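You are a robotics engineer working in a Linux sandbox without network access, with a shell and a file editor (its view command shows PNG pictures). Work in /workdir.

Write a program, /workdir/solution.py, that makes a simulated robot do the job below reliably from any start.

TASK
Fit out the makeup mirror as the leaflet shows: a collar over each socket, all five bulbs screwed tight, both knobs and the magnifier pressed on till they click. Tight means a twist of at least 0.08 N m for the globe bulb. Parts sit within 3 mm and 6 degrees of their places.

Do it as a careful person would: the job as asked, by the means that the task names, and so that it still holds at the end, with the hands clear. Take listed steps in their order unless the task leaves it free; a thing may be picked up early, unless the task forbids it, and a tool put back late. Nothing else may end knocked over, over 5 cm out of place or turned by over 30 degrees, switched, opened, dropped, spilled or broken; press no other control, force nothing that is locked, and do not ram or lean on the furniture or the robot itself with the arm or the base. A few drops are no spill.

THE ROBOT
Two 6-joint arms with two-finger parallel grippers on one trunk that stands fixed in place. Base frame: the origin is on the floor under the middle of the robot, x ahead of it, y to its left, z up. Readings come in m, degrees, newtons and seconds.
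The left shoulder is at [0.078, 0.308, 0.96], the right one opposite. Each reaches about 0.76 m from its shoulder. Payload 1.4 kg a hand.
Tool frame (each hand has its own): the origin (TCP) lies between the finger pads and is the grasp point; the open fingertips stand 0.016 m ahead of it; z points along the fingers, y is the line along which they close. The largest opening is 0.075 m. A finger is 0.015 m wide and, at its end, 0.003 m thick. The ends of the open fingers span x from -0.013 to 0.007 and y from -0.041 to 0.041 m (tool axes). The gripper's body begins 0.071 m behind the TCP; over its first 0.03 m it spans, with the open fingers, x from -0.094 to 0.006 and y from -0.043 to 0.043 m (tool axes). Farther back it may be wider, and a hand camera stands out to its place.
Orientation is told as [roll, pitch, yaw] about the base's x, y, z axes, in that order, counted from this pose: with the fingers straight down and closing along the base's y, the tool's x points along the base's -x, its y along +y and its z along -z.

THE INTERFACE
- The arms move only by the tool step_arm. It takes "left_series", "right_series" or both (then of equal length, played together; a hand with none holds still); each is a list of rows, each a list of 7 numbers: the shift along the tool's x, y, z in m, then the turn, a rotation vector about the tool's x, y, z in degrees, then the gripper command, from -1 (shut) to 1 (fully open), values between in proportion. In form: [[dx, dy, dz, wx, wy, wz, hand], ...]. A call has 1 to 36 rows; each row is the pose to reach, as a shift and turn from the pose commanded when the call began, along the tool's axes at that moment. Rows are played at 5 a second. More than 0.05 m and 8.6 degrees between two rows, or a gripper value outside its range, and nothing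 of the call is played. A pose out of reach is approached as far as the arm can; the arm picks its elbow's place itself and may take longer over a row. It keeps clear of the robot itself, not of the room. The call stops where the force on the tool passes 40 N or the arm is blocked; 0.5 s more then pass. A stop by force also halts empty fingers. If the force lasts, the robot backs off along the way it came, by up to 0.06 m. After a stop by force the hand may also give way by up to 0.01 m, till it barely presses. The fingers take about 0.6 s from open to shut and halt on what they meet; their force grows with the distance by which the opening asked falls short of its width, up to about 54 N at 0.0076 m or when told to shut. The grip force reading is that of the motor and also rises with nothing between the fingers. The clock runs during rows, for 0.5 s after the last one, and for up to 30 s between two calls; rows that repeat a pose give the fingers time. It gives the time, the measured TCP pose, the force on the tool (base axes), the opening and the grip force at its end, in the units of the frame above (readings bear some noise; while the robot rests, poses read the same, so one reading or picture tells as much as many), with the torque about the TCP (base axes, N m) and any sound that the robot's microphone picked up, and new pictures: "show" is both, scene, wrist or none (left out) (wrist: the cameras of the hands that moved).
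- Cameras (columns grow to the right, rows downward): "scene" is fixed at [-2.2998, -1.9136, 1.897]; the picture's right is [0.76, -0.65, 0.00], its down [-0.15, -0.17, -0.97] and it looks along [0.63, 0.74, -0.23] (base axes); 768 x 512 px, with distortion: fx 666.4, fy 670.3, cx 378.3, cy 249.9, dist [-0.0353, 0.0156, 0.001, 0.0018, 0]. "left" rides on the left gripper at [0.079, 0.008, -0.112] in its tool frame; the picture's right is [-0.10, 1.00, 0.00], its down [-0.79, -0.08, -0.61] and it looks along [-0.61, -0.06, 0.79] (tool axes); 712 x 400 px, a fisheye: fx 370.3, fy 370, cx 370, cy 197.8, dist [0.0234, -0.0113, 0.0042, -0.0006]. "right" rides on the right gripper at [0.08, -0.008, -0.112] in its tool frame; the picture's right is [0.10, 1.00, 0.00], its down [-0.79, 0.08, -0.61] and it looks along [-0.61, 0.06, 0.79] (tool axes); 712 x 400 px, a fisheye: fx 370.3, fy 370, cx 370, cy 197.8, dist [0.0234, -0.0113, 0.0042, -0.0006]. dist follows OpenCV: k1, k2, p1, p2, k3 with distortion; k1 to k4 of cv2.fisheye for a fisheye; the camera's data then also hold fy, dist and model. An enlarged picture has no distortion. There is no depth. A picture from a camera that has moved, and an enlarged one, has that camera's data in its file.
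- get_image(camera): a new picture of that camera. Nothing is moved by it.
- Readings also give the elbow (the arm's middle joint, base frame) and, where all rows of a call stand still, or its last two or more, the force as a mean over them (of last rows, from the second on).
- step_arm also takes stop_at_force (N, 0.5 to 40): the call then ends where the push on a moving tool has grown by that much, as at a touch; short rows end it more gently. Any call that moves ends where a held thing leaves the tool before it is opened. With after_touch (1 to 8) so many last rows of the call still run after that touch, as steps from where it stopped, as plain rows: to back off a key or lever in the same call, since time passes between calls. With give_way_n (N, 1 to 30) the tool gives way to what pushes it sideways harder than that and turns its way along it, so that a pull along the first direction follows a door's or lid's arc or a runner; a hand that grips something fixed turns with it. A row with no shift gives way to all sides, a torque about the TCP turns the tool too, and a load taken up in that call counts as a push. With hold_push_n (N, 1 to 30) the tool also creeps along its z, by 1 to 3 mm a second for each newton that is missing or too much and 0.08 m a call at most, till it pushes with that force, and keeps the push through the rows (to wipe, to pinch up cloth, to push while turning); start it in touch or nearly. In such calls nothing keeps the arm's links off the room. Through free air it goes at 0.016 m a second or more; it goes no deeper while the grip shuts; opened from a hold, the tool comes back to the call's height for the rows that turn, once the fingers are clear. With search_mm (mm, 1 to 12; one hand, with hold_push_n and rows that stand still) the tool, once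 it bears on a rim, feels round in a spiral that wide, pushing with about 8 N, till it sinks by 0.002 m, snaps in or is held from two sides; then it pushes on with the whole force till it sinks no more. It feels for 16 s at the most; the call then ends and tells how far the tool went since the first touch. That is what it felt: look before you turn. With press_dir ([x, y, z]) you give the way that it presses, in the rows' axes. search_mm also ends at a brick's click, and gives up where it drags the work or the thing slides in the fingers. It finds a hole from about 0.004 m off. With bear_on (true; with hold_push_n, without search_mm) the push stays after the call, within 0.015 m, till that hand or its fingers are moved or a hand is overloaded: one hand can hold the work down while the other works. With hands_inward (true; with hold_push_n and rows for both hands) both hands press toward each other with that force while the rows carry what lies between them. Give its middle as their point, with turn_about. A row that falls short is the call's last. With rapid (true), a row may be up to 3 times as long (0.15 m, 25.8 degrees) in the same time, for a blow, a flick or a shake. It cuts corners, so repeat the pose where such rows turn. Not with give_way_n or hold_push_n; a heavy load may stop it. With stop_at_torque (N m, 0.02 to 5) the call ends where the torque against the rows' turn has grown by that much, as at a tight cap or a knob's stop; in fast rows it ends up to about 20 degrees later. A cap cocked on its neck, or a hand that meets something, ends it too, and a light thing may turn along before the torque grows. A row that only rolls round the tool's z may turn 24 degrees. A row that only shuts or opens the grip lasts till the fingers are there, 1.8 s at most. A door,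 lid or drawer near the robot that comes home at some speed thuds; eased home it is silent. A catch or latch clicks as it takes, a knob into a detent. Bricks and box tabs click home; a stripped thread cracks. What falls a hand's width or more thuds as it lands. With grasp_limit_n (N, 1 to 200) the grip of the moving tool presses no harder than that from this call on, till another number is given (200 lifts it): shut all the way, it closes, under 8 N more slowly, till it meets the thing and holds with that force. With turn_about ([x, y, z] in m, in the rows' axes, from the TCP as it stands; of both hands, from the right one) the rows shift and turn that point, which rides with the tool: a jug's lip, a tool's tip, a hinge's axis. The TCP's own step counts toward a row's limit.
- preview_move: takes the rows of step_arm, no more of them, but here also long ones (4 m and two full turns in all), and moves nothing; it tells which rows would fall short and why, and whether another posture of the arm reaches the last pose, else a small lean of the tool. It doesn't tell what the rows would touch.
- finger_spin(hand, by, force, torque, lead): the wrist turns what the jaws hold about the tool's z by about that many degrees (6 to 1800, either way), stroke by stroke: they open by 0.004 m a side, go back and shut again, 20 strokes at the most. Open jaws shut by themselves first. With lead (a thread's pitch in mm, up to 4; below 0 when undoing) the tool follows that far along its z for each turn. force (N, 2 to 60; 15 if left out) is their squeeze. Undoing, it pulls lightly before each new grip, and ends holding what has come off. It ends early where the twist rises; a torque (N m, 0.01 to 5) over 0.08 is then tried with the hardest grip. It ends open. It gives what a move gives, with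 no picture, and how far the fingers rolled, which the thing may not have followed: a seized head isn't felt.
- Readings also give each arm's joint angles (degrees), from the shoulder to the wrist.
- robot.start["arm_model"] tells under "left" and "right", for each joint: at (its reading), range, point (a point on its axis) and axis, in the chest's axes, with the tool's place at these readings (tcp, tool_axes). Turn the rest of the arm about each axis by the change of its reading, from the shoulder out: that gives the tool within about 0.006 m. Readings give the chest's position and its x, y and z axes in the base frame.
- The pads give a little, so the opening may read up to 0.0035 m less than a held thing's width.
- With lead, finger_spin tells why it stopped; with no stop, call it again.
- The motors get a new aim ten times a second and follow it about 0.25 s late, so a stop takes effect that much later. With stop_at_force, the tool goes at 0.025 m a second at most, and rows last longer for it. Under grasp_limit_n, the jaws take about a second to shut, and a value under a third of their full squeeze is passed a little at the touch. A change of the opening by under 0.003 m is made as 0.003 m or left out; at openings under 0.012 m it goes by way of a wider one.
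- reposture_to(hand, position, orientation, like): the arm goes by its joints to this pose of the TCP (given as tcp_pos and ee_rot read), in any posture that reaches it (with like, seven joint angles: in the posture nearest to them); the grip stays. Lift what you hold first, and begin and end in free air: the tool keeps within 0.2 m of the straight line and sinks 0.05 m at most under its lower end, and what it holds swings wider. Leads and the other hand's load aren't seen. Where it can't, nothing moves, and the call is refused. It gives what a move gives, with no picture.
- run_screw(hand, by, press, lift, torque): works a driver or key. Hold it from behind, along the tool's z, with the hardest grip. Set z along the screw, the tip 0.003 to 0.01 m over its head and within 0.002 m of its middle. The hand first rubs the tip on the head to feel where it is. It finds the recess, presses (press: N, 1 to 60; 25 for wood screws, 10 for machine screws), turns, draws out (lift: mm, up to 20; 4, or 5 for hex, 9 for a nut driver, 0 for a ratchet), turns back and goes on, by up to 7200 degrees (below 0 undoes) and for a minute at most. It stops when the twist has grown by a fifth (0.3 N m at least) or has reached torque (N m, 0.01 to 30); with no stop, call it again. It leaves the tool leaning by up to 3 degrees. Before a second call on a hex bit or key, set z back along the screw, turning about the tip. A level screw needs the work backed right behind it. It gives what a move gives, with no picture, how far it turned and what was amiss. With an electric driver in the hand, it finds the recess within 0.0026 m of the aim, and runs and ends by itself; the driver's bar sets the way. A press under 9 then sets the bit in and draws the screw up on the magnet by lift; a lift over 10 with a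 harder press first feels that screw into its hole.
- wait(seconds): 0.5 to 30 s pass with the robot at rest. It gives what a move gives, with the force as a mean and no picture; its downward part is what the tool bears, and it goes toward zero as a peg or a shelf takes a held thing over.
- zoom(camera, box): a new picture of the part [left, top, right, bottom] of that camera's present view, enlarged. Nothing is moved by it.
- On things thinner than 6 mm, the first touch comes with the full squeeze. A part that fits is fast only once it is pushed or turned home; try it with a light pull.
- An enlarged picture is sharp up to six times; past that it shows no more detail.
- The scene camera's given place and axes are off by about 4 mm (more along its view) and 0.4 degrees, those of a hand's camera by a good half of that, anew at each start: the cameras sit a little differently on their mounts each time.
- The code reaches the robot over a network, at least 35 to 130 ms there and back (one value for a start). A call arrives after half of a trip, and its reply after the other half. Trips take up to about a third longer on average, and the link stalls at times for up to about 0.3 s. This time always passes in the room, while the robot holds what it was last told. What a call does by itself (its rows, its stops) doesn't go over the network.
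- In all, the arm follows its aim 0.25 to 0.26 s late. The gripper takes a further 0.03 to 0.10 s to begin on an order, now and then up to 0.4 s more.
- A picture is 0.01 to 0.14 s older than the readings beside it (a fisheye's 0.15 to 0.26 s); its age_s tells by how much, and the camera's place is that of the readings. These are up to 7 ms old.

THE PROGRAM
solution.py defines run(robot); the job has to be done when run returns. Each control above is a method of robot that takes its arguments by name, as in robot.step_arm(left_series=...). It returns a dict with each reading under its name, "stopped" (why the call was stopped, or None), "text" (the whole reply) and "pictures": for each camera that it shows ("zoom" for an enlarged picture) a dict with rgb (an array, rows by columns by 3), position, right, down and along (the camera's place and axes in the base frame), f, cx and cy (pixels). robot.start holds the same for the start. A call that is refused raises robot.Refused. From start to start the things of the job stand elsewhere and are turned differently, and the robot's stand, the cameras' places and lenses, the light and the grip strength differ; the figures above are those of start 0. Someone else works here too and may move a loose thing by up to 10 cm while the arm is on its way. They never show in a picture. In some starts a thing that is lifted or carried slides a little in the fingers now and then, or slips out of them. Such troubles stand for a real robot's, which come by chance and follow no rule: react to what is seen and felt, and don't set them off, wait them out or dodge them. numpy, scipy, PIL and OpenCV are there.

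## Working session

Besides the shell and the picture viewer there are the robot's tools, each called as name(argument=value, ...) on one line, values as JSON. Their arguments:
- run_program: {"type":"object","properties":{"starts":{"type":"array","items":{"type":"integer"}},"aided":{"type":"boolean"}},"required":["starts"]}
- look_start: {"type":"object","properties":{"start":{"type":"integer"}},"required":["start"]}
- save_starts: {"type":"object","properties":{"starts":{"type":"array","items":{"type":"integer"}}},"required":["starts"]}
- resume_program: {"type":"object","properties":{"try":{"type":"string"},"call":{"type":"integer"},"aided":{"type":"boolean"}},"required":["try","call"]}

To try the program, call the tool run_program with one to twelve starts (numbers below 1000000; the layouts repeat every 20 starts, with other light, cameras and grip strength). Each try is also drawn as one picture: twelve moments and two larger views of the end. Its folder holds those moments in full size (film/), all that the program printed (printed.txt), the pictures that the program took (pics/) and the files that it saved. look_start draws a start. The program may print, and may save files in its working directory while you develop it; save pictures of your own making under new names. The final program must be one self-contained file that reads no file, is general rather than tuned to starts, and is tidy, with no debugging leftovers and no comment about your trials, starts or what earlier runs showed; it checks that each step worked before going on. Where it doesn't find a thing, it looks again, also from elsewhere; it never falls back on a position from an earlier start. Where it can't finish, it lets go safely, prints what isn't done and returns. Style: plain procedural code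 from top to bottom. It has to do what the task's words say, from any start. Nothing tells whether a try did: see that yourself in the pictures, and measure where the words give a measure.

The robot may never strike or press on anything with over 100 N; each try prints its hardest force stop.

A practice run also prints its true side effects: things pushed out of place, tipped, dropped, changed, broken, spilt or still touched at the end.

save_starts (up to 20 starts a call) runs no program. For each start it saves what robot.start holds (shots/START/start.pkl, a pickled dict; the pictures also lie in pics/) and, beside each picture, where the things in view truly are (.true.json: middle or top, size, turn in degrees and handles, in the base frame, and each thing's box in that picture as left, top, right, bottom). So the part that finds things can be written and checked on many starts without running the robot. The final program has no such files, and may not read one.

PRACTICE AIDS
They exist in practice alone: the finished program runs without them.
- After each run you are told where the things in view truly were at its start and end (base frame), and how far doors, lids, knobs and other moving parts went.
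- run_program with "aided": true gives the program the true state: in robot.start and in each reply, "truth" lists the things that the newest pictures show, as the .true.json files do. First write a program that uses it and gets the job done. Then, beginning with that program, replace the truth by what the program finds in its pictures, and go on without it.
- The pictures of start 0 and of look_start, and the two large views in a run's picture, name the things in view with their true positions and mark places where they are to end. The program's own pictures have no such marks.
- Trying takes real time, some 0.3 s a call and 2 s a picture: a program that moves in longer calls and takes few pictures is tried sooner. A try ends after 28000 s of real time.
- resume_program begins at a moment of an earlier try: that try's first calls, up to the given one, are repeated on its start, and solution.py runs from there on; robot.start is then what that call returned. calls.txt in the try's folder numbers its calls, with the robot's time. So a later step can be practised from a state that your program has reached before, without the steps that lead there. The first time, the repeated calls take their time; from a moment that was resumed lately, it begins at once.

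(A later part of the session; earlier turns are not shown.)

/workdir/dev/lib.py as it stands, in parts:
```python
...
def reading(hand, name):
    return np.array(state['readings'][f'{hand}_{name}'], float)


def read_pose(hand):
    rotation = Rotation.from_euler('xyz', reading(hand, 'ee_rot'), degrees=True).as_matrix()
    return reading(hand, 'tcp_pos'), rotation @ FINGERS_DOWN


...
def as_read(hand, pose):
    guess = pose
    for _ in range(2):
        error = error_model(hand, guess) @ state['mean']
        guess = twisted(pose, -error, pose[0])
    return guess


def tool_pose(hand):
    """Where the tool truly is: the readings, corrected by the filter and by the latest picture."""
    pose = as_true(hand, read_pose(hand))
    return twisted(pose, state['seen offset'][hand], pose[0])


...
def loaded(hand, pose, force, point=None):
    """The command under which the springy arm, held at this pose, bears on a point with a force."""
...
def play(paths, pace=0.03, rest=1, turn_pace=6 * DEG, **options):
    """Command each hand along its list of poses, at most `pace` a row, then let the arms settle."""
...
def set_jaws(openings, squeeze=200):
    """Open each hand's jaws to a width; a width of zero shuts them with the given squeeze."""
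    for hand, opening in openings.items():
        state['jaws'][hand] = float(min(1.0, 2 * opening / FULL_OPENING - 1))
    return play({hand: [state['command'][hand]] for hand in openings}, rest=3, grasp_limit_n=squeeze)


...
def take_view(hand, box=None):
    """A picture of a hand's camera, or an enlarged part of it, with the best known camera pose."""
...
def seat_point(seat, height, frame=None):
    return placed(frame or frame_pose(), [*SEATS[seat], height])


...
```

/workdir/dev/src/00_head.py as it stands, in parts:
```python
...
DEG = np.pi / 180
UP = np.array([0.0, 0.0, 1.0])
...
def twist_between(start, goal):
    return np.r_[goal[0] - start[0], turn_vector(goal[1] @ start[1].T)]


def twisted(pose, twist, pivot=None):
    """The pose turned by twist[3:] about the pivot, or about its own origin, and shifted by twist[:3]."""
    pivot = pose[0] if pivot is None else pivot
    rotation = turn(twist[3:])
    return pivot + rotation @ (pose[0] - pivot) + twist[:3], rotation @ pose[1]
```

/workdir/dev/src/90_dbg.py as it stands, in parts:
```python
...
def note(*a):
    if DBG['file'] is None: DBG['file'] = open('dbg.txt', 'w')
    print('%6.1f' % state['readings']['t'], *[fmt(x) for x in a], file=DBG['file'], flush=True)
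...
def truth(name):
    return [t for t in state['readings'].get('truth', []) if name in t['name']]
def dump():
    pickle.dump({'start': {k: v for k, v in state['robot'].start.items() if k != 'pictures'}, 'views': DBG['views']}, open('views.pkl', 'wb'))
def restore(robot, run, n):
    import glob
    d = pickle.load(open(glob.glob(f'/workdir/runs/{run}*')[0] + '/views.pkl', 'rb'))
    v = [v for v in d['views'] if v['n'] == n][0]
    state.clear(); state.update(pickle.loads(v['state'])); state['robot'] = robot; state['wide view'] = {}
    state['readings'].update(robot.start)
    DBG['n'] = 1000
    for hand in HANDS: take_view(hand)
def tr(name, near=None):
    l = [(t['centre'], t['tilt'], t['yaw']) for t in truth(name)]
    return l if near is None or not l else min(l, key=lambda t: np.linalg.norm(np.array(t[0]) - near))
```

```bash
cd /workdir; cat dev/src/35_parts.py dev/src/50_handle.py dev/src/80_start.py dev/src/90_dbg.py
```

```text
# ---------------------------------------------------------------- finding the parts

def finger_outline(view, pose):
    pieces = []
    for side in (1, -1):
        corners = (FINGER_TIP + [0, reading(view['hand'], 'width') / 2, 0]) * [1, side, 1]
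        for start, end, count in zip(corners, corners[1:], (8, 4, 3, 8)):
            points = start + np.linspace(0.15, 0.85, count)[:, None] * (end - start)
            pieces.append(edge(points, np.tile(side * unit(end - start), (count, 1)), DARK))
    return pieces


def calibrate_mount(hand):
    """Find how far the camera sits from its given place, by the fingertips in its pictures."""
    for close, spread, reaches in ((False, 3 * MM, (14, 8, 4, 2)), (True, MM, (8, 4, 3))):
        view = take_close_view(hand, placed(tool_pose(hand), [0, 0, 0.008]), 0.05) if close else take_view(hand)
        result = fit(view, finger_outline, view['tool'], loose(spread, 0.0), view['tool'][0], reaches)
        note('mount', hand, result['matched'], result['shown'], result['twist'][:3] @ view['tool'][1] / MM)  #dbg
        if result['matched'] > 25:
            state['mount error'][hand] += result['twist'][:3] @ view['tool'][1]


def part_outline(kind, hidden):
    """A part's outline and the rim of what is set into its top."""
    def outline(view, pose):
        eye = placed(inverse(pose), view['camera'][0])
        pieces = [edge(*silhouette(eye, PROFILES[kind], 48), TINTS[kind], hidden=hidden)]
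        if kind in INLAYS:
            radius, height, tint = INLAYS[kind]
            pieces.append(rim(radius, height, np.linspace(0, 2 * np.pi, 32, endpoint=False), tint, hidden=hidden))
        return pieces
    return outline


def bulb_outline(view, pose):
    """The outline of a bulb that is seen whole: globe, neck and threaded stem."""
    eye = placed(inverse(pose), view['camera'][0])
    pieces = []
    for name, count, others in (('bulb', 48, ['neck']), ('neck', 40, ['bulb']), ('stem', 40, ['neck'])):
        points, directions = silhouette(eye, PROFILES[name], count)
        covered = np.zeros(view['image'].shape[:2], np.uint8)
        for other in others:
            paint_hull(covered, view, placed(pose, solid(PROFILES[other], MM)))
        free = sample(covered, project(view, placed(pose, points)), order=0) == 0
        pieces.append(edge(points[free], directions[free], None, 2.0 if name == 'stem' else 1.0))
    return pieces


def outline_contrast(view, kind, feet, hidden):
    """How well the picture agrees with an upright part standing at each of these places."""
    profile = PROFILES[kind]
    rays = unit(feet + UP * profile[:, 1].mean() - view['camera'][0])
    right = unit(np.cross(rays, UP))
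    angles = (np.arange(16)[:, None] + 0.5) * np.pi / 8
    normals = np.cos(angles) * right[:, None] + np.sin(angles) * np.cross(right, rays)[:, None]
    level = normals * [1, 1, 0]
    corner = profile[(np.stack([np.linalg.norm(level, axis=2), normals[..., 2]], 2) @ profile.T).argmax(2)]
    border = feet[:, None] + corner[..., :1] * unit(level) + corner[..., 1:] * UP
    pairs = [(border - 1.8 * MM * normals, border + 1.8 * MM * normals, TINTS[kind])]
    if kind in INLAYS:
        radius, height, tint = INLAYS[kind]
        pairs.append((*(feet[:, None] + circle(radius + step, height, angles[:, 0]) for step in (-2.2 * MM, 1.8 * MM)), tint))
    total, count = 0.0, 0
    for inside, outside, tint in pairs:
        inside, outside = project(view, inside), project(view, outside)
        tinted = np.log(view['image'] + 8) @ tint.astype(np.float32)
        shown = (sample(hidden, inside, order=0, outside=1) + sample(hidden, outside, order=0, outside=1)) == 0
        total += (np.clip((sample(tinted, inside) - sample(tinted, outside)) / 0.25, -0.3, 1.0) * shown).sum(1)
        count += shown.sum(1)
    return total / np.maximum(count + 2, 14 * len(pairs))


def colour_at(view, points):
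    """The typical brightness, red over green and green over blue at these points, as logarithms."""
    red, green, blue = (np.log(sample(view['image'][..., k], project(view, points)) + 8) for k in range(3))
    return np.median([green - np.log(208), red - green, green - blue], axis=1)


def spot_parts(view, kind, around, radius):
    """The feet of the parts of a kind that the view shows within a radius of a place, best first."""
    steps = np.arange(-radius, radius, 2 * MM)
    feet = flat(around) + np.stack([*np.meshgrid(steps, steps), np.zeros((len(steps),) * 2)], 2).reshape(-1, 3)
    feet = feet[np.linalg.norm(feet - flat(around), axis=1) < radius]
    feet[:, 2] = MAT_TOP + (BULB_STAND if kind == 'bulb' else 0.0)
    hidden = held_mask(view)
    scores = outline_contrast(view, kind, feet, hidden)
    found = []
    while scores.max() > 0.4:
        foot = feet[scores.argmax()]
        score = scores.max()  #dbg
        scores[np.linalg.norm(feet - foot, axis=1) < 1.5 * PROFILES[kind][:, 0].max()] = 0
        result = fit(view, part_outline(kind, hidden), (foot, np.eye(3)), loose([5 * MM, 5 * MM, MM], 0.3 * DEG), foot, (5, 3, 2))
        radius, height = COLOUR_SPOTS[kind]
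        colour = colour_at(view, placed(result['pose'], circle(radius, height, np.arange(12) * np.pi / 6)))
        note('spot', kind, result['pose'][0], 'score %.2f' % score, result['matched'], result['shown'], colour)  #dbg
        if result['matched'] > max(25, 0.6 * result['shown']):
            found.append(result['pose'][0])
    return found


# ---------------------------------------------------------------- handling the parts

def width_of(kind):
    return 2 * PROFILES[kind][:, 0].max()


def height_of(kind):
    return PROFILES[kind][:, 1].max()


def globe_outline(view, pose):
    return bulb_outline(view, pose)[:2]


def grip_pose(hand, kind, foot, swing=0.0):
    """The tool's pose for gripping an upright part."""
    point, height = GRIP[kind]
    position, axes = leaning(hand, foot + UP * height, LEAN[kind], swing)
    return position - axes @ point, axes


def run_in(hand, command, rise):
    """Come down to a command always from the same side, so that the joints' friction acts alike."""
    outward = unit(flat(command[0]) - arm_base(hand))
    aside = 0.008 * (np.cross(UP, outward) - outward)
    top = shifted(command, UP * (rise + 0.006))
    state['seen offset'][hand] = np.zeros(6)
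    return play({hand: [shifted(top, UP * 0.004), twisted(top, np.r_[aside + UP * 0.008, 0, 0, 0], top[0]), top, command]}, pace=0.008, rest=3)


def steer(hand, find_goal, rise, tolerance, tries=6):
    """Correct the command till the pictures show the tool at its goal; returns the last miss."""
    for attempt in range(tries):
        view = look(hand)
        goal = find_goal(view)
        if goal is None:
            return None
        miss = twist_between(view['tool'], goal)
        note('miss', miss[:3] / MM, miss[3:] / DEG)  #dbg
        in_line = np.linalg.norm(miss[:2]) < tolerance and np.linalg.norm(miss[3:5]) < 1.2 * DEG
        if attempt == tries - 1 or (in_line and miss[2] > -2 * MM):
            return miss
        if in_line:
            play({hand: [shifted(state['command'][hand], UP * miss[2])]}, pace=0.008, rest=3)
        else:
            run_in(hand, twisted(state['command'][hand], miss * (0.7 if np.linalg.norm(miss[:3]) < 3 * MM else 1.0)), rise)


def refind(view, kind, foot, radius):
    found = spot_parts(view, kind, foot, radius)
    return min(found, key=lambda place: np.linalg.norm(place - foot)) if found else None


def measure_held(hand):
    """Fit the held part in a picture and in an enlarged one; False if it isn't seen in the fingers."""
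    held = state['held'][hand]
    kind = held['kind']
    for close, spread, reaches in ((False, loose(2.5 * MM, 4 * DEG), (8, 5, 3, 2)), (True, loose(1.5 * MM, 3 * DEG), (10, 6, 4, 3))):
        middle = placed(compose(tool_pose(hand), held['pose']), UP * height_of(kind) / 2)
        view = take_close_view(hand, middle, 0.6 * max(width_of(kind), height_of(kind)) + 0.008) if close else take_view(hand)
        result = fit(view, bulb_outline if kind == 'bulb' else part_outline(kind, None), compose(view['tool'], held['pose']), spread, middle, reaches)
        note('held', kind, result['matched'], result['shown'], 'twist', result['twist'][:3] / MM, result['twist'][3:] / DEG, 'sd', np.sqrt(np.diag(result['covariance']))[:3] / MM)  #dbg
        if result['matched'] < 0.4 * result['shown']:
            return False
        held['pose'] = compose(inverse(view['tool']), result['pose'])
    return True


def pick(kind, foot):
    """Take up the part that was seen at this place."""
    hand = HAND_FOR[kind]
    above = UP * (height_of(kind) - GRIP[kind][1] + 0.022)
    set_jaws({hand: width_of(kind) + 0.014})
    travel(hand, shifted(grip_pose(hand, kind, foot), above + UP * 0.02), MAT_TOP + 0.15)
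    seen = {'foot': foot}

    def goal(view, lift):
        seen['foot'] = refind(view, kind, seen['foot'], 0.015)
        return None if seen['foot'] is None else shifted(grip_pose(hand, kind, seen['foot']), lift)

    run_in(hand, shifted(state['command'][hand], -UP * 0.02), 0.005)
    if steer(hand, lambda view: goal(view, above), 0.005, 2 * MM, 3) is None:
        return False
    play({hand: [shifted(state['command'][hand], -above)]}, pace=0.008, rest=3)
    view = look(hand)
    result = fit(view, globe_outline if kind == 'bulb' else part_outline(kind, None), (seen['foot'], np.eye(3)), loose([3 * MM, 3 * MM, 1.5 * MM], 0.3 * DEG), seen['foot'], (8, 5, 3, 2))
    miss = twist_between(view['tool'], grip_pose(hand, kind, result['pose'][0]))
    note('at grip', result['matched'], result['shown'], miss[:3] / MM, miss[3:] / DEG)  #dbg
    set_jaws({hand: 0.0}, SQUEEZE[kind])
    pose = compose(inverse(view['tool']), result['pose'])
    middle = placed(pose, UP * GRIP[kind][1])
    state['held'][hand] = {'kind': kind, 'pose': shifted(pose, middle * [0, -1, 0])}
    play({hand: [shifted(state['command'][hand], UP * 0.06)]}, pace=0.008, rest=3)
    return measure_held(hand)


def carry_pose(hand, foot, swing=0.0):
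    """The tool's pose at which the held part stands upright on this point."""
    held = state['held'][hand]
    axes = leaning(hand, foot, LEAN[held['kind']], swing)[1]
    axes = turn(np.cross(axes @ held['pose'][1][:, 2], UP)) @ axes
    return foot - axes @ held['pose'][0], axes


def held_foot(hand):
    """The held part's foot in the frame's axes."""
    return placed(inverse(frame_pose()), placed(tool_pose(hand), state['held'][hand]['pose'][0]))


def hover_over(hand, seat, height):
    travel(hand, carry_pose(hand, seat_point(seat, height + 0.025)), MAT_TOP + 0.15)
    look(hand)
    measure_held(hand)
    run_in(hand, as_read(hand, carry_pose(hand, seat_point(seat, height))), 0.005)
    return steer(hand, lambda view: carry_pose(hand, seat_point(seat, height)), 0.005, 0.9 * MM)


def drag_frame(target):
    handles = {'left': 'near left', 'right': 'near right'}
    for hand, seat in handles.items():
        collared = ('collar', seat) in state['done']
        set_jaws({hand: 0.052 if collared else 0.04})

        def goal(view, lift=0.0):
            position, axes = leaning(hand, seat_point(seat, SLAB_TOP + 0.0095 + lift), 30 * DEG)
            return position - axes @ TIP, axes

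        travel(hand, goal(None, 0.03), MAT_TOP + 0.15)
        miss = twist_between(look(hand)['tool'], goal(None))
        play({hand: [twisted(state['command'][hand], miss, state['command'][hand][0])]}, pace=0.008)
    set_jaws({hand: 0.0 for hand in HANDS}, 40)
    for _ in range(3):
        way = flat(target) - flat(frame_pose()[0])
        if np.linalg.norm(way) < 0.005:
            break
        force = 3.5 * unit(way) - UP
        way += 0.004 * unit(way)
        start = {hand: read_pose(hand) for hand in HANDS}
        play({hand: [loaded(hand, shifted(start[hand], way * share), force, placed(start[hand], TIP) + way * share) for share in (0.0, 0.5, 1.0)]
              for hand in HANDS}, pace=0.008)
        moved = np.mean([read_pose(hand)[0] - start[hand][0] for hand in HANDS], 0)
        play({hand: [read_pose(hand)] for hand in HANDS})
        state['mean'][30:32] += moved[:2]
        loosen_frame(4 * MM, 2 * DEG)
        look('left')
    set_jaws({hand: 0.052 for hand in HANDS})
    play({hand: [shifted(state['command'][hand], UP * 0.06)] for hand in HANDS})
    loosen_frame(MM, 0.5 * DEG)
    for hand in HANDS:
        look(hand)


def survey():
    for hand in HANDS:
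        for k, (position, lean, swing) in enumerate((([0.42, 0.10, 0.93], 20, 0), ([0.48, 0.05, 0.87], 20, -35), ([0.46, 0.08, 0.87], 15, 35), ([0.46, 0.26, 0.90], 15, 0))):
            travel(hand, leaning(hand, np.array(position) * [1, SIDE[hand], 1], lean * DEG, swing * DEG * SIDE[hand]), 0.87)
            if k == 0:
                calibrate_mount(hand)
            view = look(hand)
        for kind in HAND_FOR:
            if HAND_FOR[kind] == hand:
                state['parts'][kind] = spot_parts(view, kind, np.array([0.52, 0.27 * SIDE[hand], 0]), 0.2)
        park(hand)

SEATED = {'magnifier': 0.0275, 'knob': 0.027, 'collar': SLAB_TOP, 'bulb': 0.030}


def begin(robot):
    arm_errors = np.r_[np.array([0.7, 0.7, 0.7, 2.5, 2.0, 2.5]) * DEG, [2.5 * MM] * 3, [0.4 * DEG] * 3, [8 * MM] * 3]
    state.clear()
    state.update({'robot': robot, 'readings': dict(robot.start), 'done': [], 'parts': {}, 'wide view': {},
                  'jaws': {hand: 1.0 for hand in HANDS}, 'held': {hand: None for hand in HANDS},
                  'balance': {hand: np.ones(3, np.float32) for hand in HANDS},
                  'chain': {hand: arm_chain(robot.start, hand) for hand in HANDS},
                  'lead': {hand: np.zeros(6) for hand in HANDS},
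                  'mount error': {hand: np.zeros(3) for hand in HANDS},
                  'seen offset': {hand: np.zeros(6) for hand in HANDS},
                  'mean': np.r_[np.zeros(30), 0.64, 0.0, 0.0],
                  'covariance': np.diag(np.r_[arm_errors, arm_errors, 0.03, 0.03, 5 * DEG]) ** 2})
    state['command'] = {hand: read_pose(hand) for hand in HANDS}
    state['sent'] = dict(state['command'])


import pickle, time, traceback
np.set_printoptions(precision=4, suppress=True, linewidth=220)
DBG = {'file': None, 'views': [], 'n': 0, 'calls': 0}
def fmt(a):
    if isinstance(a, np.ndarray) and a.dtype.kind == 'f':
        return '[' + ' '.join(('%.4f' if np.abs(a).max() < 1 and np.abs(a).max() > 0.3 else '%.1f' if np.abs(a).max() > 2 else '%.3f') % v for v in a.ravel()) + ']'
    if isinstance(a, (float, np.floating)): return '%.4g' % a
    return str(a)
def note(*a):
    if DBG['file'] is None: DBG['file'] = open('dbg.txt', 'w')
    print('%6.1f' % state['readings']['t'], *[fmt(x) for x in a], file=DBG['file'], flush=True)
def trace(reply, paths):
    extra = [l for l in reply['text'].split('\n') if not l.startswith(('left_', 'right_', 'chest', 't:', 'stops so far', 'left joints', 'right joints'))]
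    if extra: note('   !!', extra)
    if 'out of reach' in reply['text']: raise RuntimeError('reach')
    for h in paths:
        note('      .', h[0], reading(h, 'tcp_pos'), 'err', (read_pose(h)[0] - state['command'][h][0]) / MM, 'rot', reading(h, 'ee_rot'), 'F', reading(h, 'contact_force'), 'T', reading(h, 'wrist_torque'), 'w %.1f' % (reading(h, 'width') / MM), 'g %.0f' % reading(h, 'grip_force'))
def keep_view(view):
    DBG['n'] += 1; view['n'] = DBG['n']; view['marks'] = []
    snap = {k: v for k, v in state.items() if k not in ('robot', 'wide view', 'readings')}
    snap['readings'] = {k: v for k, v in state['readings'].items() if k not in ('pictures', 'arm_model')}
    DBG['views'].append({'n': DBG['n'], 'hand': view['hand'], 'picture': dict(view['picture'], rgb=cv2.imencode('.png', view['picture']['rgb'])[1]), 'state': pickle.dumps(snap), 'marks': view['marks']})
    note('view', DBG['n'], view['hand'], 'zoom' if view['scale'] > 1.1 else '')
def keep_fit(view, pixels, matched, miss):
    view.setdefault('marks', []).append((pixels, matched, miss))
def truth(name):
    return [t for t in state['readings'].get('truth', []) if name in t['name']]
def dump():
    pickle.dump({'start': {k: v for k, v in state['robot'].start.items() if k != 'pictures'}, 'views': DBG['views']}, open('views.pkl', 'wb'))
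def restore(robot, run, n):
    import glob
    d = pickle.load(open(glob.glob(f'/workdir/runs/{run}*')[0] + '/views.pkl', 'rb'))
    v = [v for v in d['views'] if v['n'] == n][0]
    state.clear(); state.update(pickle.loads(v['state'])); state['robot'] = robot; state['wide view'] = {}
    state['readings'].update(robot.start)
    DBG['n'] = 1000
    for hand in HANDS: take_view(hand)
def tr(name, near=None):
    l = [(t['centre'], t['tilt'], t['yaw']) for t in truth(name)]
    return l if near is None or not l else min(l, key=lambda t: np.linalg.norm(np.array(t[0]) - near))
```

```bash
cd /workdir; cat dev/m_e1.py dev/m_e3.py; cat dev/build.sh dev/lg.sh; ls dev/callno.py
```

```text
def tr(name):
    return [(t['centre'], t['tilt'], t['yaw']) for t in truth(name)]
def press(hand, depth, forces):
    base = read_pose(hand)
    start = state['command'][hand]
    play({hand: [shifted(start, -UP * depth)]}, pace=0.003, rest=3)
    look(hand); note('foot', held_foot(hand) / MM)
    for f in forces:
        pose = read_pose(hand)
        point = placed(pose, state['held'][hand]['pose'][0])
        text = play({hand: [loaded(hand, pose, -UP * f, point)]}, pace=0.008, rest=2)
        note('force', f, 'foot', held_foot(hand) / MM)
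        if 'heard' in text: break
    play({hand: [read_pose(hand)]}, rest=2)
    look(hand); measure_held(hand); note('foot', held_foot(hand) / MM)
def let_go(hand):
    set_jaws({hand: width_of(state['held'][hand]['kind']) + 0.014})
    state['held'][hand] = None
    play({hand: [shifted(state['command'][hand], UP * 0.04)]}, pace=0.008)
def run(robot):
    begin(robot)
    try:
        survey()
        note(state['parts'])
        drag_frame(np.array([0.565, frame_pose()[0][1], 0]))
        park('right')
        note('pick', pick('magnifier', state['parts']['magnifier'][0]))
        hover_over('left', 'ring', RING_TOP + 0.003)
        note('foot', held_foot('left') / MM, tr('magn'), tr('frame'))
        press('left', 0.008, (4, 8, 12, 16, 20, 24))
        let_go('left'); look('left'); take_close_view('left', seat_point('ring', 0.035), 0.04); note(tr('magn'), tr('frame'))
        state['done'].append(('magnifier', 'ring'))
        park('left')
        for seat, foot in zip(SHAFTS, sorted(state['parts']['knob'], key=lambda f: f[0])):
            note('pick', pick('knob', foot))
            hover_over('right', seat, 0.038 + 0.003)
            note('foot', held_foot('right') / MM, tr('knob'), tr('frame'))
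            press('right', 0.012, (4, 8, 12, 16, 20, 24))
            let_go('right'); look('right'); take_close_view('right', seat_point(seat, 0.035), 0.03); note(tr('knob'), tr('frame'))
            state['done'].append(('knob', seat))
        park('right')
        drag_frame(np.array([0.487, frame_pose()[0][1] + 0.01, 0]))
        park('right')
        for seat, foot in zip(('far left', 'near left', 'near right'), sorted(state['parts']['collar'], key=lambda f: f[1])):
            note('pick', pick('collar', foot))
            hover_over('left', seat, SOCKET_TOP + 0.003)
            note('foot', held_foot('left') / MM, tr('collar'), tr('frame'))
            press('left', 0.020, (2,))
            let_go('left'); state['done'].append(('collar', seat)); look('left'); take_close_view('left', seat_point(seat, 0.035), 0.03); note(tr('collar'), tr('frame'))
        park('left')
        note('pick', pick('bulb', sorted(state['parts']['bulb'], key=lambda f: f[1])[-1]))
        hover_over('right', 'near right', SOCKET_TOP + 0.003)
        take_close_view('right', seat_point('near right', 0.055), 0.045)
    except Exception:
        note(traceback.format_exc())
    dump()
def tr(name, near=None):
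    l = [(t['centre'], t['tilt'], t['yaw']) for t in truth(name)]
    return l if near is None else min(l, key=lambda t: np.linalg.norm(np.array(t[0]) - near))
def let_go(hand):
    set_jaws({hand: width_of(state['held'][hand]['kind']) + 0.014})
    state['held'][hand] = None
    play({hand: [shifted(state['command'][hand], UP * 0.04)]}, pace=0.008)
def bulb_z(seat):
    hand = 'right'
    look(hand)
    pose = (seat_point(seat, state['bz']), np.eye(3))
    z = take_close_view(hand, placed(pose, UP * 0.033), 0.04)
    r = fit(z, globe_outline, pose, loose([MM, MM, 3 * MM], 2 * DEG), placed(pose, UP * 0.01), (14, 8, 5, 3))
    f = placed(inverse(frame_pose()), r['pose'][0]); state['bz'] = f[2]
    note('  bulb', r['matched'], r['shown'], '%.2f %.2f z %.2f' % (*((f[:2] - SEATS[seat]) / MM), f[2] / MM), 'tilt', r['pose'][1][:2, 2] / DEG, 'T', tr('globe', seat_point(seat, 0.06)), tr('frame'))
def stroke(hand, seat, angle, push, **options):
    tool, axis = tool_pose(hand), seat_point(seat, 0.07)
    base = read_pose(hand); first = as_read(hand, tool); fix = twist_between(first, base)
    path = []
    for a in np.linspace(0, angle, int(angle / (10 * DEG)) + 1):
        pose = twisted(as_read(hand, twisted(tool, [0, 0, 0, 0, 0, -a], axis)), fix)
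        path.append(loaded(hand, pose, -UP * push))
    play({hand: path[:1]}, rest=0)
    text = play({hand: path[1:]}, **options)
    turned = twist_between(base, read_pose(hand))[5] / DEG
    note('stroke', '%.1f' % turned, 'T', reading(hand, 'wrist_torque'), 'F', reading(hand, 'contact_force'), 'g %.1f' % reading(hand, 'grip_force'))
    return text
def run(robot):
    begin(robot)
    try:
        survey()
        drag_frame(np.array([0.53, frame_pose()[0][1], 0]))
        park('right')
        seat = 'near right'
        note('pick', pick('collar', sorted(state['parts']['collar'], key=lambda f: f[1])[0]))
        hover_over('left', seat, SOCKET_TOP + 0.003)
        play({'left': [shifted(state['command']['left'], -UP * 0.021)]}, pace=0.004)
        let_go('left'); state['done'].append(('collar', seat))
        park('left')
        hand = 'right'
        note('pick', pick('bulb', sorted(state['parts']['bulb'], key=lambda f: f[1])[-1]), tr('holder'))
        hover_over(hand, seat, SOCKET_TOP + 0.002)
        state['bz'] = 0.044; bulb_z(seat)
        play({hand: [shifted(state['command'][hand], -UP * 0.016)]}, pace=0.003)
        note('foot', held_foot(hand) / MM, reading(hand, 'contact_force'))
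        state['bz'] = held_foot(hand)[2]; bulb_z(seat)
        S = 40 * DEG
        stroke(hand, seat, S, 3, stop_at_torque=0.15)
        state['held'][hand] = None; state['done'].append(('bulb', seat))
        stops = 0
        for k in range(16):
            play({hand: [read_pose(hand)]}, rest=0)
            set_jaws({hand: 0.06})
            foot = seat_point(seat, state['bz'])
            now = twist_between(grip_pose(hand, 'bulb', foot), tool_pose(hand))[5]
            state['seen offset'][hand] = np.zeros(6)
            play({hand: [as_read(hand, grip_pose(hand, 'bulb', foot, a)) for a in np.linspace(now, S, 6)]}, rest=2)
            bulb_z(seat)
            note('  miss', twist_between(tool_pose(hand), grip_pose(hand, 'bulb', seat_point(seat, state['bz']), S))[:3] / MM)
            set_jaws({hand: 0}, 20)
            text = stroke(hand, seat, 2 * S, 3, stop_at_torque=0.15)
            if 'stopped' in text:
                stops += 1
                if stops == 3: break
        set_jaws({hand: 0.06}); bulb_z(seat)
        play({hand: [shifted(state['command'][hand], UP * 0.06)]}, pace=0.008)
    except Exception:
        note(traceback.format_exc())
    dump()
#!/bin/bash
# usage: build.sh mainfile
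cd /workdir; cat dev/src/[0-8]*.py dev/src/90_dbg.py dev/$1 > solution.py; cat dev/src/[0-8]*.py dev/src/90_dbg.py > dev/lib.py; python3 -m py_compile solution.py
#!/bin/bash
# usage: lg.sh [run] ; prints dbg without pose lines
d=$(ls -d /workdir/runs/${1}* | tail -1)
grep -vE "view [0-9]|frame fit|  twist|spot|  \. [lr] " $d/dbg.txt | cut -c1-${W:-170}ls: cannot access 'dev/callno.py': No such file or directory
```

View /workdir/start0/pics/000_scene.png

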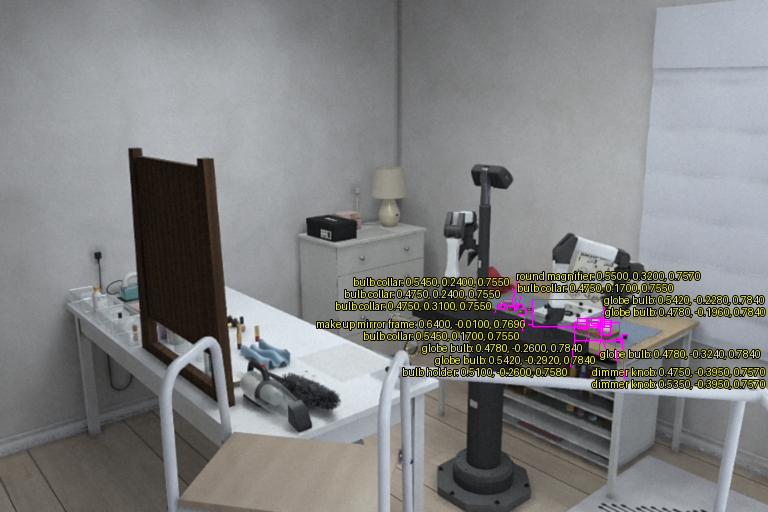

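```bash
cd /workdir; ls runs/016_start1 runs/016_start1/film; sed -n 183,212p runs/016_start1/calls.txt | cut -c1-150; dev/lg.sh 016 | tail -32 | cut -c1-220; cat runs/016_start1/printed.txt | head
```

```text
runs/016_start1:
calls.txt
dbg.txt
film
film.png
pics
printed.txt
solution.py
views.pkl

runs/016_start1/film:
00_0s.png
01_20s.png
02_44s.png
03_65s.png
04_85s.png
05_113s.png
06_136s.png
07_174s.png
08_209s.png
09_254s.png
10_320s.png
11_373s.png
183 313.9 s step_arm
184 320.0 s step_arm
185 320.7 s step_arm
186 322.3 s step_arm
187 326.5 s step_arm
188 326.5 s get_image
189 326.7 s zoom
190 329.3 s step_arm
191 330.1 s step_arm
192 336.1 s step_arm
193 336.8 s step_arm
194 338.4 s step_arm
195 342.6 s step_arm
196 342.6 s get_image
197 342.8 s zoom
198 346.0 s step_arm
199 346.8 s step_arm
200 347.9 s step_arm
201 348.7 s step_arm
202 350.2 s step_arm
203 352.4 s step_arm
204 352.5 s get_image
205 352.6 s zoom
206 355.4 s step_arm
207 356.4 s step_arm
208 357.6 s step_arm
209 358.4 s step_arm
210 359.9 s step_arm
211 362.1 s step_arm
212 362.2 s get_image
 238.1 stroke -79.6 T [0.110 -0.060 0.050] F [-2.2 -2.8 4.0] g 16.6
 245.1   bulb 50 57 0.45 -0.04 z 31.93 tilt [0.1047 0.4509] T ([0.457, -0.107, 0.81], 0, 43.0) [([0.518, -0.009, 0.769], 0, -90.0)]
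 245.1   miss [1.119 0.556 0.451]
 254.4 stroke -79.6 T [0.070 -0.020 0.060] F [-2.7 -1.8 4.2] g 16.2
 260.9   bulb 53 57 0.33 -0.20 z 31.45 tilt [0.2307 0.5196] T ([0.457, -0.107, 0.809], 0, -36.0) [([0.518, -0.009, 0.769], 0, -90.0)]
 260.9   miss [1.568 -1.003 0.656]
 269.2 stroke -79.8 T [0.070 -0.120 0.030] F [-2.2 -2.5 4.7] g 16.1
 275.9   bulb 52 57 0.49 -0.47 z 30.72 tilt [0.1853 0.5246] T ([0.457, -0.107, 0.809], 0, -116.0) [([0.518, -0.009, 0.769], 0, -90.0)]
 275.9   miss [2.1 0.5 0.3]
 286.2 stroke -79.6 T [0.150 -0.080 0.010] F [-2.7 -2.0 3.8] g 16.2
 292.8   bulb 49 57 0.61 0.10 z 29.98 tilt [0.1003 0.3606] T ([0.457, -0.107, 0.808], 0, 164.0) [([0.518, -0.009, 0.769], 0, -90.0)]
 292.8   miss [1.170 0.157 0.817]
 302.6 stroke -79.8 T [-0.100 -0.020 0.000] F [1.2 1.8 2.8] g 15.6
 309.1   bulb 52 57 0.47 -0.09 z 29.46 tilt [0.0888 0.5554] T ([0.457, -0.107, 0.807], 0, 84.0) [([0.518, -0.009, 0.769], 0, -90.0)]
 309.1   miss [0.1635 -0.2220 0.8610]
 320.0 stroke -80.1 T [0.180 -0.150 0.020] F [-3.5 -3.3 2.5] g 16.5
 326.5   bulb 48 57 0.37 -0.19 z 28.99 tilt [0.1418 0.5625] T ([0.457, -0.107, 0.807], 0, 4.0) [([0.518, -0.009, 0.769], 0, -90.0)]
 326.5   miss [0.873 -0.741 1.558]
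 336.1 stroke -79.2 T [0.040 -0.040 0.120] F [-1.4 -2.0 3.9] g 16.8
 342.6   bulb 47 57 0.29 -0.27 z 28.42 tilt [0.2085 0.7648] T ([0.457, -0.107, 0.806], 0, -75.0) [([0.518, -0.009, 0.769], 0, -90.0)]
 342.6   miss [1.688 0.405 0.929]
 347.9    !! ['stopped in row 3 (right hand): the torque grew by the amount asked; the commanded pose is now the measured one']
 347.9 stroke -3.8 T [0.120 0.190 -0.120] F [-2.5 -0.4 -1.4] g 16.9
 352.4   bulb 51 57 0.31 -0.22 z 28.37 tilt [0.2325 0.6054] T ([0.457, -0.107, 0.806], 0, -75.0) [([0.518, -0.009, 0.769], 0, -90.0)]
 352.4   miss [1.539 0.759 1.105]
 357.6    !! ['stopped in row 3 (right hand): the torque grew by the amount asked; the commanded pose is now the measured one']
 357.6 stroke -4.7 T [0.110 0.070 -0.130] F [-1.700 -0.600 -2.000] g 15.9
 362.1   bulb 51 58 0.39 -0.09 z 28.35 tilt [0.1692 0.5579] T ([0.457, -0.107, 0.806], 0, -76.0) [([0.518, -0.009, 0.769], 0, -90.0)]
 362.1   miss [0.8899 0.6767 0.9442]
 369.0    !! ['stopped in row 3 (right hand): the torque grew by the amount asked; the commanded pose is now the measured one']
 369.0 stroke -3.4 T [0.180 0.090 -0.120] F [-0.800 0.000 -1.400] g 17.0
 370.5   bulb 50 58 0.37 0.01 z 28.20 tilt [0.1351 0.5156] T ([0.457, -0.107, 0.806], 0, -76.0) [([0.518, -0.009, 0.769], 0, -90.0)]
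```

```bash
cd /workdir; cat > dev/m_e4.py <<'EOF'
def run(robot):
    restore(robot, '016', 66)
    try:
        hand, seat = 'right', 'near right'
        note(truth('globe')[:1])
        set_jaws({hand: 0}, 20)
        tool, axis = tool_pose(hand), seat_point(seat, 0.07)
        base = read_pose(hand); first = as_read(hand, tool); fix = twist_between(first, base)
        def at(a):
            return loaded(hand, twisted(as_read(hand, twisted(tool, [0, 0, 0, 0, 0, -a * DEG], axis)), fix), -UP * 3)
        for a in [0, 10, 20, 30, 40, 50, 55, 60, 64, 68, 72, 74, 76, 78, 80, 82, 84, 86, 88, 90, 92, 94, 97, 100, 105, 110]:
            text = play({hand: [at(a)]}, rest=2)
            turned = twist_between(base, read_pose(hand))[5] / DEG
            T = reading(hand, 'wrist_torque'); F = reading(hand, 'contact_force')
            lever = read_pose(hand)[0] - as_read(hand, (axis, tool[1]))[0]
            take_view(hand)
            note('cmd', a, 'turned %.1f' % turned, 'T', T, 'F', F, tr('globe', seat_point(seat, 0.06)), tr('frame'))
            if 'heard' in text: break
    except Exception:
        note(traceback.format_exc())
    dump()
EOF
dev/build.sh m_e4.py
```

```text
(no output)
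```

resume_program(try="016_start1", call=189, aided=true)

```text
start 1: the program ran to its end; ended at 366 s after 55 calls; force stops 0; side effects: glam bulb is still touched; picture: runs/017_start1/film.png
truly, at the start (base frame, m): makeup mirror frame middle [0.64, -0.01, 0.769], turned -90.0 degrees; bulb collar middle [0.475, 0.17, 0.755], turned -90.0 degrees; bulb collar middle [0.475, 0.24, 0.755], turned -90.0 degrees; bulb collar middle [0.545, 0.24, 0.755], turned -90.0 degrees; bulb collar middle [0.475, 0.31, 0.755], turned -90.0 degrees; bulb collar middle [0.545, 0.17, 0.755], turned -90.0 degrees; globe bulb middle [0.478, -0.196, 0.784], turned -90.0 degrees; globe bulb middle [0.478, -0.26, 0.784], turned -90.0 degrees; globe bulb middle [0.478, -0.324, 0.784], turned -90.0 degrees; globe bulb middle [0.542, -0.228, 0.784], turned -90.0 degrees; globe bulb middle [0.542, -0.292, 0.784], turned -90.0 degrees; dimmer knob middle [0.475, -0.395, 0.757], turned -90.0 degrees; dimmer knob middle [0.535, -0.395, 0.757], turned -90.0 degrees; round magnifier middle [0.55, 0.32, 0.757], turned -90.0 degrees; bulb holder middle [0.51, -0.26, 0.758], turned -90.0 degrees
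truly, at the end (base frame, m): makeup mirror frame middle [0.518, -0.009, 0.769], turned -90.0 degrees; bulb collar middle [0.456, -0.107, 0.781], turned -119.0 degrees; bulb collar middle [0.475, 0.24, 0.755], turned -90.0 degrees; bulb collar middle [0.545, 0.24, 0.755], turned -90.0 degrees; bulb collar middle [0.475, 0.31, 0.755], turned -90.0 degrees; bulb collar middle [0.545, 0.17, 0.755], turned -90.0 degrees; globe bulb middle [0.457, -0.107, 0.806], turned -78.0 degrees; globe bulb middle [0.476, -0.261, 0.784], turned -89.0 degrees; globe bulb middle [0.477, -0.325, 0.784], turned -89.0 degrees; globe bulb middle [0.54, -0.228, 0.784], turned -89.0 degrees; globe bulb middle [0.541, -0.292, 0.784], turned -89.0 degrees; dimmer knob middle [0.475, -0.395, 0.757], turned -90.0 degrees; round magnifier middle [0.55, 0.32, 0.757], turned -90.0 degrees; bulb holder middle [0.508, -0.26, 0.758], turned -89.0 degrees; blue felt board middle [0.615, -0.01, 0.744], turned -90.0 degrees
```

```bash
cd /workdir; dev/lg.sh 017 | cut -c1-200 | head -50; W=2000 dev/lg.sh 017 | head -1
```

```text
 326.7 [{'name': 'globe bulb', 'centre': [0.457, -0.107, 0.807], 'size': [0.042, 0.042, 0.06], 'yaw': 4.0, 'tilt': 0, 'foot_top_z': [0.777, 0.837]}]
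 331.0 cmd 0 turned 0.2 T [-0.070 -0.010 -0.030] F [0.6 1.1 6.6] ([0.457, -0.107, 0.807], 0, 4.0) [([0.518, -0.009, 0.769], 0, -90.0)]
 332.5 cmd 10 turned -9.2 T [-0.040 -0.150 0.080] F [-0.2 0.5 4.4] ([0.457, -0.107, 0.807], 0, -6.0) [([0.518, -0.009, 0.769], 0, -90.0)]
 334.0 cmd 20 turned -19.3 T [-0.070 -0.110 0.040] F [1.4 1.0 3.5] ([0.457, -0.107, 0.807], 0, -16.0) [([0.518, -0.009, 0.769], 0, -90.0)]
 335.4 cmd 30 turned -29.3 T [-0.120 -0.070 0.050] F [1.8 0.6 2.8] ([0.457, -0.107, 0.807], 0, -26.0) [([0.518, -0.009, 0.769], 0, -90.0)]
 336.9 cmd 40 turned -39.4 T [-0.150 -0.030 0.030] F [2.1 0.1 2.8] ([0.457, -0.107, 0.807], 0, -36.0) [([0.518, -0.009, 0.769], 0, -90.0)]
 338.3 cmd 50 turned -49.4 T [-0.020 -0.050 0.100] F [-1.600 -1.400 1.100] ([0.457, -0.107, 0.806], 0, -46.0) [([0.518, -0.009, 0.769], 0, -90.0)]
 339.6 cmd 55 turned -54.2 T [-0.060 -0.050 0.040] F [-0.600 -0.600 1.200] ([0.457, -0.107, 0.806], 0, -51.0) [([0.518, -0.009, 0.769], 0, -90.0)]
 340.8 cmd 60 turned -59.1 T [-0.110 -0.130 0.060] F [-2.3 -1.1 3.9] ([0.457, -0.107, 0.806], 0, -56.0) [([0.518, -0.01, 0.769], 0, -90.0)]
 342.0 cmd 64 turned -63.2 T [-0.050 0.030 0.050] F [-1.8 -1.1 3.0] ([0.457, -0.107, 0.806], 0, -60.0) [([0.518, -0.01, 0.769], 0, -90.0)]
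 343.3 cmd 68 turned -67.0 T [-0.010 -0.070 0.070] F [-2.6 -1.4 3.7] ([0.457, -0.107, 0.806], 0, -63.0) [([0.518, -0.01, 0.769], 0, -90.0)]
 344.5 cmd 72 turned -71.1 T [-0.080 -0.030 0.130] F [-2.1 -1.3 3.2] ([0.457, -0.107, 0.806], 0, -67.0) [([0.518, -0.01, 0.769], 0, -90.0)]
 346.3 cmd 74 turned -72.9 T [0.110 -0.100 0.180] F [-2.5 -2.0 3.5] ([0.457, -0.107, 0.806], 0, -69.0) [([0.518, -0.01, 0.769], 0, -90.0)]
 347.5 cmd 76 turned -75.1 T [0.120 -0.070 0.160] F [-3.0 -0.9 4.2] ([0.457, -0.107, 0.806], 0, -71.0) [([0.518, -0.009, 0.769], 0, -90.0)]
 348.8 cmd 78 turned -76.9 T [-0.130 0.000 0.150] F [-1.8 -0.8 4.1] ([0.457, -0.107, 0.806], 0, -73.0) [([0.518, -0.009, 0.769], 0, -90.0)]
 350.0 cmd 80 turned -78.8 T [-0.130 0.000 0.160] F [-2.7 -2.4 3.5] ([0.457, -0.107, 0.806], 0, -75.0) [([0.518, -0.01, 0.769], 0, -90.0)]
 351.3 cmd 82 turned -80.6 T [-0.090 0.010 0.130] F [-2.1 -2.0 2.7] ([0.457, -0.107, 0.806], 0, -77.0) [([0.518, -0.01, 0.769], 0, -90.0)]
 353.0 cmd 84 turned -82.8 T [0.050 0.000 0.170] F [0.7 1.0 4.2] ([0.457, -0.107, 0.806], 0, -78.0) [([0.518, -0.009, 0.769], 0, -90.0)]
 354.4 cmd 86 turned -84.7 T [0.000 -0.080 0.220] F [-3.8 -2.5 3.2] ([0.457, -0.107, 0.806], 0, -78.0) [([0.518, -0.009, 0.769], 0, -90.0)]
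 355.6 cmd 88 turned -86.2 T [0.0100 0.0400 0.3800] F [0.4 -0.4 3.8] ([0.457, -0.107, 0.806], 0, -78.0) [([0.518, -0.009, 0.769], 0, -90.0)]
 356.9 cmd 90 turned -88.3 T [0.0000 -0.0300 0.3400] F [-1.3 -2.2 2.7] ([0.457, -0.107, 0.806], 0, -78.0) [([0.518, -0.009, 0.769], 0, -90.0)]
 358.6 cmd 92 turned -90.6 T [-0.020 0.130 0.300] F [0.5 -0.6 3.0] ([0.457, -0.107, 0.806], 0, -78.0) [([0.518, -0.009, 0.769], 0, -90.0)]
 359.9 cmd 94 turned -92.3 T [0.0100 0.0000 0.3500] F [-1.3 -3.0 2.8] ([0.457, -0.107, 0.806], 0, -78.0) [([0.518, -0.009, 0.769], 0, -90.0)]
 361.2 cmd 97 turned -95.1 T [-0.0500 0.0200 0.4000] F [-1.3 -1.5 2.3] ([0.457, -0.107, 0.806], 0, -78.0) [([0.518, -0.009, 0.769], 0, -90.0)]
 362.4 cmd 100 turned -98.1 T [0.0000 0.0400 0.3400] F [0.200 -2.000 1.700] ([0.457, -0.107, 0.806], 0, -78.0) [([0.518, -0.009, 0.769], 0, -90.0)]
 364.4 cmd 105 turned -104.2 T [-0.060 0.060 0.150] F [1.6 -0.1 3.4] ([0.457, -0.107, 0.806], 0, -78.0) [([0.518, -0.009, 0.769], 0, -90.0)]
 365.7 cmd 110 turned -109.3 T [-0.010 -0.020 0.270] F [1.100 -0.200 1.900] ([0.457, -0.107, 0.806], 0, -78.0) [([0.518, -0.009, 0.769], 0, -90.0)]
 326.7 [{'name': 'globe bulb', 'centre': [0.457, -0.107, 0.807], 'size': [0.042, 0.042, 0.06], 'yaw': 4.0, 'tilt': 0, 'foot_top_z': [0.777, 0.837]}]
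```

```bash
cd /workdir; cat > dev/m_e4.py <<'EOF'
def run(robot):
    restore(robot, '016', 66)
    try:
        hand, seat = 'right', 'near right'
        set_jaws({hand: 0}, 200)
        tool, axis = tool_pose(hand), seat_point(seat, 0.07)
        base = read_pose(hand); first = as_read(hand, tool); fix = twist_between(first, base)
        def at(a):
            return loaded(hand, twisted(as_read(hand, twisted(tool, [0, 0, 0, 0, 0, -a * DEG], axis)), fix), -UP * 3)
        for a in [0, 20, 40, 50, 60, 70, 76, 80, 84, 86, 88, 90, 92, 94, 97, 100, 103, 106, 110]:
            text = play({hand: [at(a)]}, rest=3)
            turned = twist_between(base, read_pose(hand))[5] / DEG
            T = reading(hand, 'wrist_torque'); F = reading(hand, 'contact_force')
            take_view(hand)
            note('cmd', a, 'turned %.1f' % turned, 'T', T, 'F', F, 'g', reading(hand, 'grip_force'), tr('globe', seat_point(seat, 0.06)), tr('frame'))
            if 'heard' in text: break
    except Exception:
        note(traceback.format_exc())
    dump()
EOF
dev/build.sh m_e4.py
```

```text
(no output)
```

resume_program(try="016_start1", call=189, aided=true)

```text
start 1: the program ran to its end; ended at 358 s after 41 calls; force stops 0; side effects: glam bulb is still touched; picture: runs/018_start1/film.png
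truly, at the start (base frame, m): makeup mirror frame middle [0.64, -0.01, 0.769], turned -90.0 degrees; bulb collar middle [0.475, 0.17, 0.755], turned -90.0 degrees; bulb collar middle [0.475, 0.24, 0.755], turned -90.0 degrees; bulb collar middle [0.545, 0.24, 0.755], turned -90.0 degrees; bulb collar middle [0.475, 0.31, 0.755], turned -90.0 degrees; bulb collar middle [0.545, 0.17, 0.755], turned -90.0 degrees; globe bulb middle [0.478, -0.196, 0.784], turned -90.0 degrees; globe bulb middle [0.478, -0.26, 0.784], turned -90.0 degrees; globe bulb middle [0.478, -0.324, 0.784], turned -90.0 degrees; globe bulb middle [0.542, -0.228, 0.784], turned -90.0 degrees; globe bulb middle [0.542, -0.292, 0.784], turned -90.0 degrees; dimmer knob middle [0.475, -0.395, 0.757], turned -90.0 degrees; dimmer knob middle [0.535, -0.395, 0.757], turned -90.0 degrees; round magnifier middle [0.55, 0.32, 0.757], turned -90.0 degrees; bulb holder middle [0.51, -0.26, 0.758], turned -90.0 degrees
truly, at the end (base frame, m): makeup mirror frame middle [0.535, -0.024, 0.769], turned -105.0 degrees; bulb collar middle [0.452, -0.104, 0.781], turned -133.0 degrees; bulb collar middle [0.475, 0.24, 0.755], turned -90.0 degrees; bulb collar middle [0.545, 0.24, 0.755], turned -90.0 degrees; bulb collar middle [0.475, 0.31, 0.755], turned -90.0 degrees; bulb collar middle [0.545, 0.17, 0.755], turned -90.0 degrees; globe bulb middle [0.453, -0.104, 0.806], turned -92.0 degrees; globe bulb middle [0.476, -0.261, 0.784], turned -89.0 degrees; globe bulb middle [0.477, -0.325, 0.784], turned -89.0 degrees; globe bulb middle [0.54, -0.228, 0.784], turned -89.0 degrees; globe bulb middle [0.541, -0.292, 0.784], turned -89.0 degrees; dimmer knob middle [0.475, -0.395, 0.757], turned -90.0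 degrees; round magnifier middle [0.55, 0.32, 0.757], turned -90.0 degrees; bulb holder middle [0.508, -0.26, 0.758], turned -89.0 degrees; blue felt board middle [0.615, -0.01, 0.744], turned -90.0 degrees
```

```bash
cd /workdir; dev/lg.sh 018 | cut -c1-200 | head -30
```

```text
 329.8 cmd 0 turned -0.0 T [-0.090 0.010 -0.010] F [0.8 0.9 5.1] g [53.6] ([0.457, -0.107, 0.807], 0, 4.0) [([0.518, -0.009, 0.769], 0, -90.0)]
 331.9 cmd 20 turned -19.2 T [-0.050 0.080 0.050] F [2.0 1.5 2.6] g [53.9] ([0.457, -0.107, 0.807], 0, -16.0) [([0.518, -0.009, 0.769], 0, -90.0)]
 333.9 cmd 40 turned -39.3 T [-0.150 0.000 0.070] F [1.000 0.700 1.100] g [53.5] ([0.457, -0.107, 0.807], 0, -36.0) [([0.518, -0.01, 0.769], 0, -90.0)]
 335.6 cmd 50 turned -49.2 T [-0.140 -0.020 0.050] F [-0.300 -0.500 1.000] g [53.7] ([0.457, -0.107, 0.806], 0, -46.0) [([0.518, -0.01, 0.769], 0, -90.0)]
 337.2 cmd 60 turned -59.6 T [-0.020 -0.190 0.060] F [-2.3 -1.7 4.1] g [53.6] ([0.457, -0.107, 0.806], 0, -56.0) [([0.518, -0.01, 0.769], 0, -90.0)]
 338.9 cmd 70 turned -68.9 T [0.000 -0.140 0.150] F [-3.0 -1.5 4.1] g [53.5] ([0.457, -0.107, 0.806], 0, -65.0) [([0.518, -0.01, 0.769], 0, -90.0)]
 340.5 cmd 76 turned -74.6 T [-0.290 0.100 0.150] F [-1.7 -0.9 3.0] g [53.9] ([0.457, -0.107, 0.806], 0, -71.0) [([0.518, -0.01, 0.769], 0, -90.0)]
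 341.9 cmd 80 turned -78.7 T [-0.280 0.130 0.140] F [-1.2 -1.3 2.7] g [54.0] ([0.457, -0.107, 0.806], 0, -75.0) [([0.518, -0.01, 0.769], 0, -90.0)]
 343.4 cmd 84 turned -82.1 T [0.2700 -0.0900 0.5500] F [-3.3 -3.1 3.7] g [54.5] ([0.457, -0.107, 0.806], 0, -78.0) [([0.518, -0.01, 0.769], 0, -90.0)]
 344.9 cmd 86 turned -82.4 T [0.1300 -0.0200 0.6900] F [-2.2 -2.6 4.4] g [53.3] ([0.457, -0.107, 0.806], 0, -78.0) [([0.518, -0.009, 0.769], 0, -90.0)]
 346.3 cmd 88 turned -83.7 T [0.0700 0.0400 0.8200] F [-1.1 -2.6 3.3] g [52.9] ([0.457, -0.107, 0.806], 0, -78.0) [([0.518, -0.009, 0.769], 0, -90.0)]
 347.8 cmd 90 turned -85.1 T [0.0300 0.0300 0.9200] F [-1.8 -2.8 3.2] g [52.4] ([0.457, -0.107, 0.806], 0, -78.0) [([0.518, -0.009, 0.769], 0, -90.0)]
 349.2 cmd 92 turned -86.5 T [-0.050 0.050 1.000] F [-1.2 -2.7 2.5] g [51.5] ([0.457, -0.107, 0.806], 0, -78.0) [([0.518, -0.009, 0.769], 0, -90.0)]
 350.7 cmd 94 turned -88.5 T [-0.100 0.090 1.000] F [-0.3 -1.9 2.5] g [51.6] ([0.457, -0.107, 0.806], 0, -79.0) [([0.518, -0.01, 0.769], 0, -91.0)]
 352.1 cmd 97 turned -91.3 T [-0.030 -0.050 1.090] F [-1.6 -2.8 2.4] g [51.3] ([0.453, -0.105, 0.806], 0, -80.0) [([0.517, -0.01, 0.769], 0, -92.0)]
 353.5 cmd 100 turned -95.8 T [-0.5900 0.4700 0.5200] F [0.9 -0.1 2.4] g [52.2] ([0.454, -0.106, 0.806], 0, -84.0) [([0.525, -0.015, 0.769], 0, -96.0)]
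 355.0 cmd 103 turned -98.6 T [-0.1800 0.1800 0.9400] F [0.2 -1.2 2.4] g [51.3] ([0.454, -0.106, 0.806], 0, -86.0) [([0.528, -0.018, 0.769], 0, -98.0)]
 356.4 cmd 106 turned -101.5 T [-0.5100 0.4300 0.6500] F [0.7 -0.6 3.3] g [51.8] ([0.453, -0.105, 0.806], 0, -89.0) [([0.531, -0.021, 0.769], 0, -101.0)]
 358.1 cmd 110 turned -105.3 T [-0.2300 0.3000 0.7800] F [-0.1 -0.4 2.3] g [51.4] ([0.453, -0.104, 0.806], 0, -92.0) [([0.535, -0.024, 0.769], 0, -105.0)]
```

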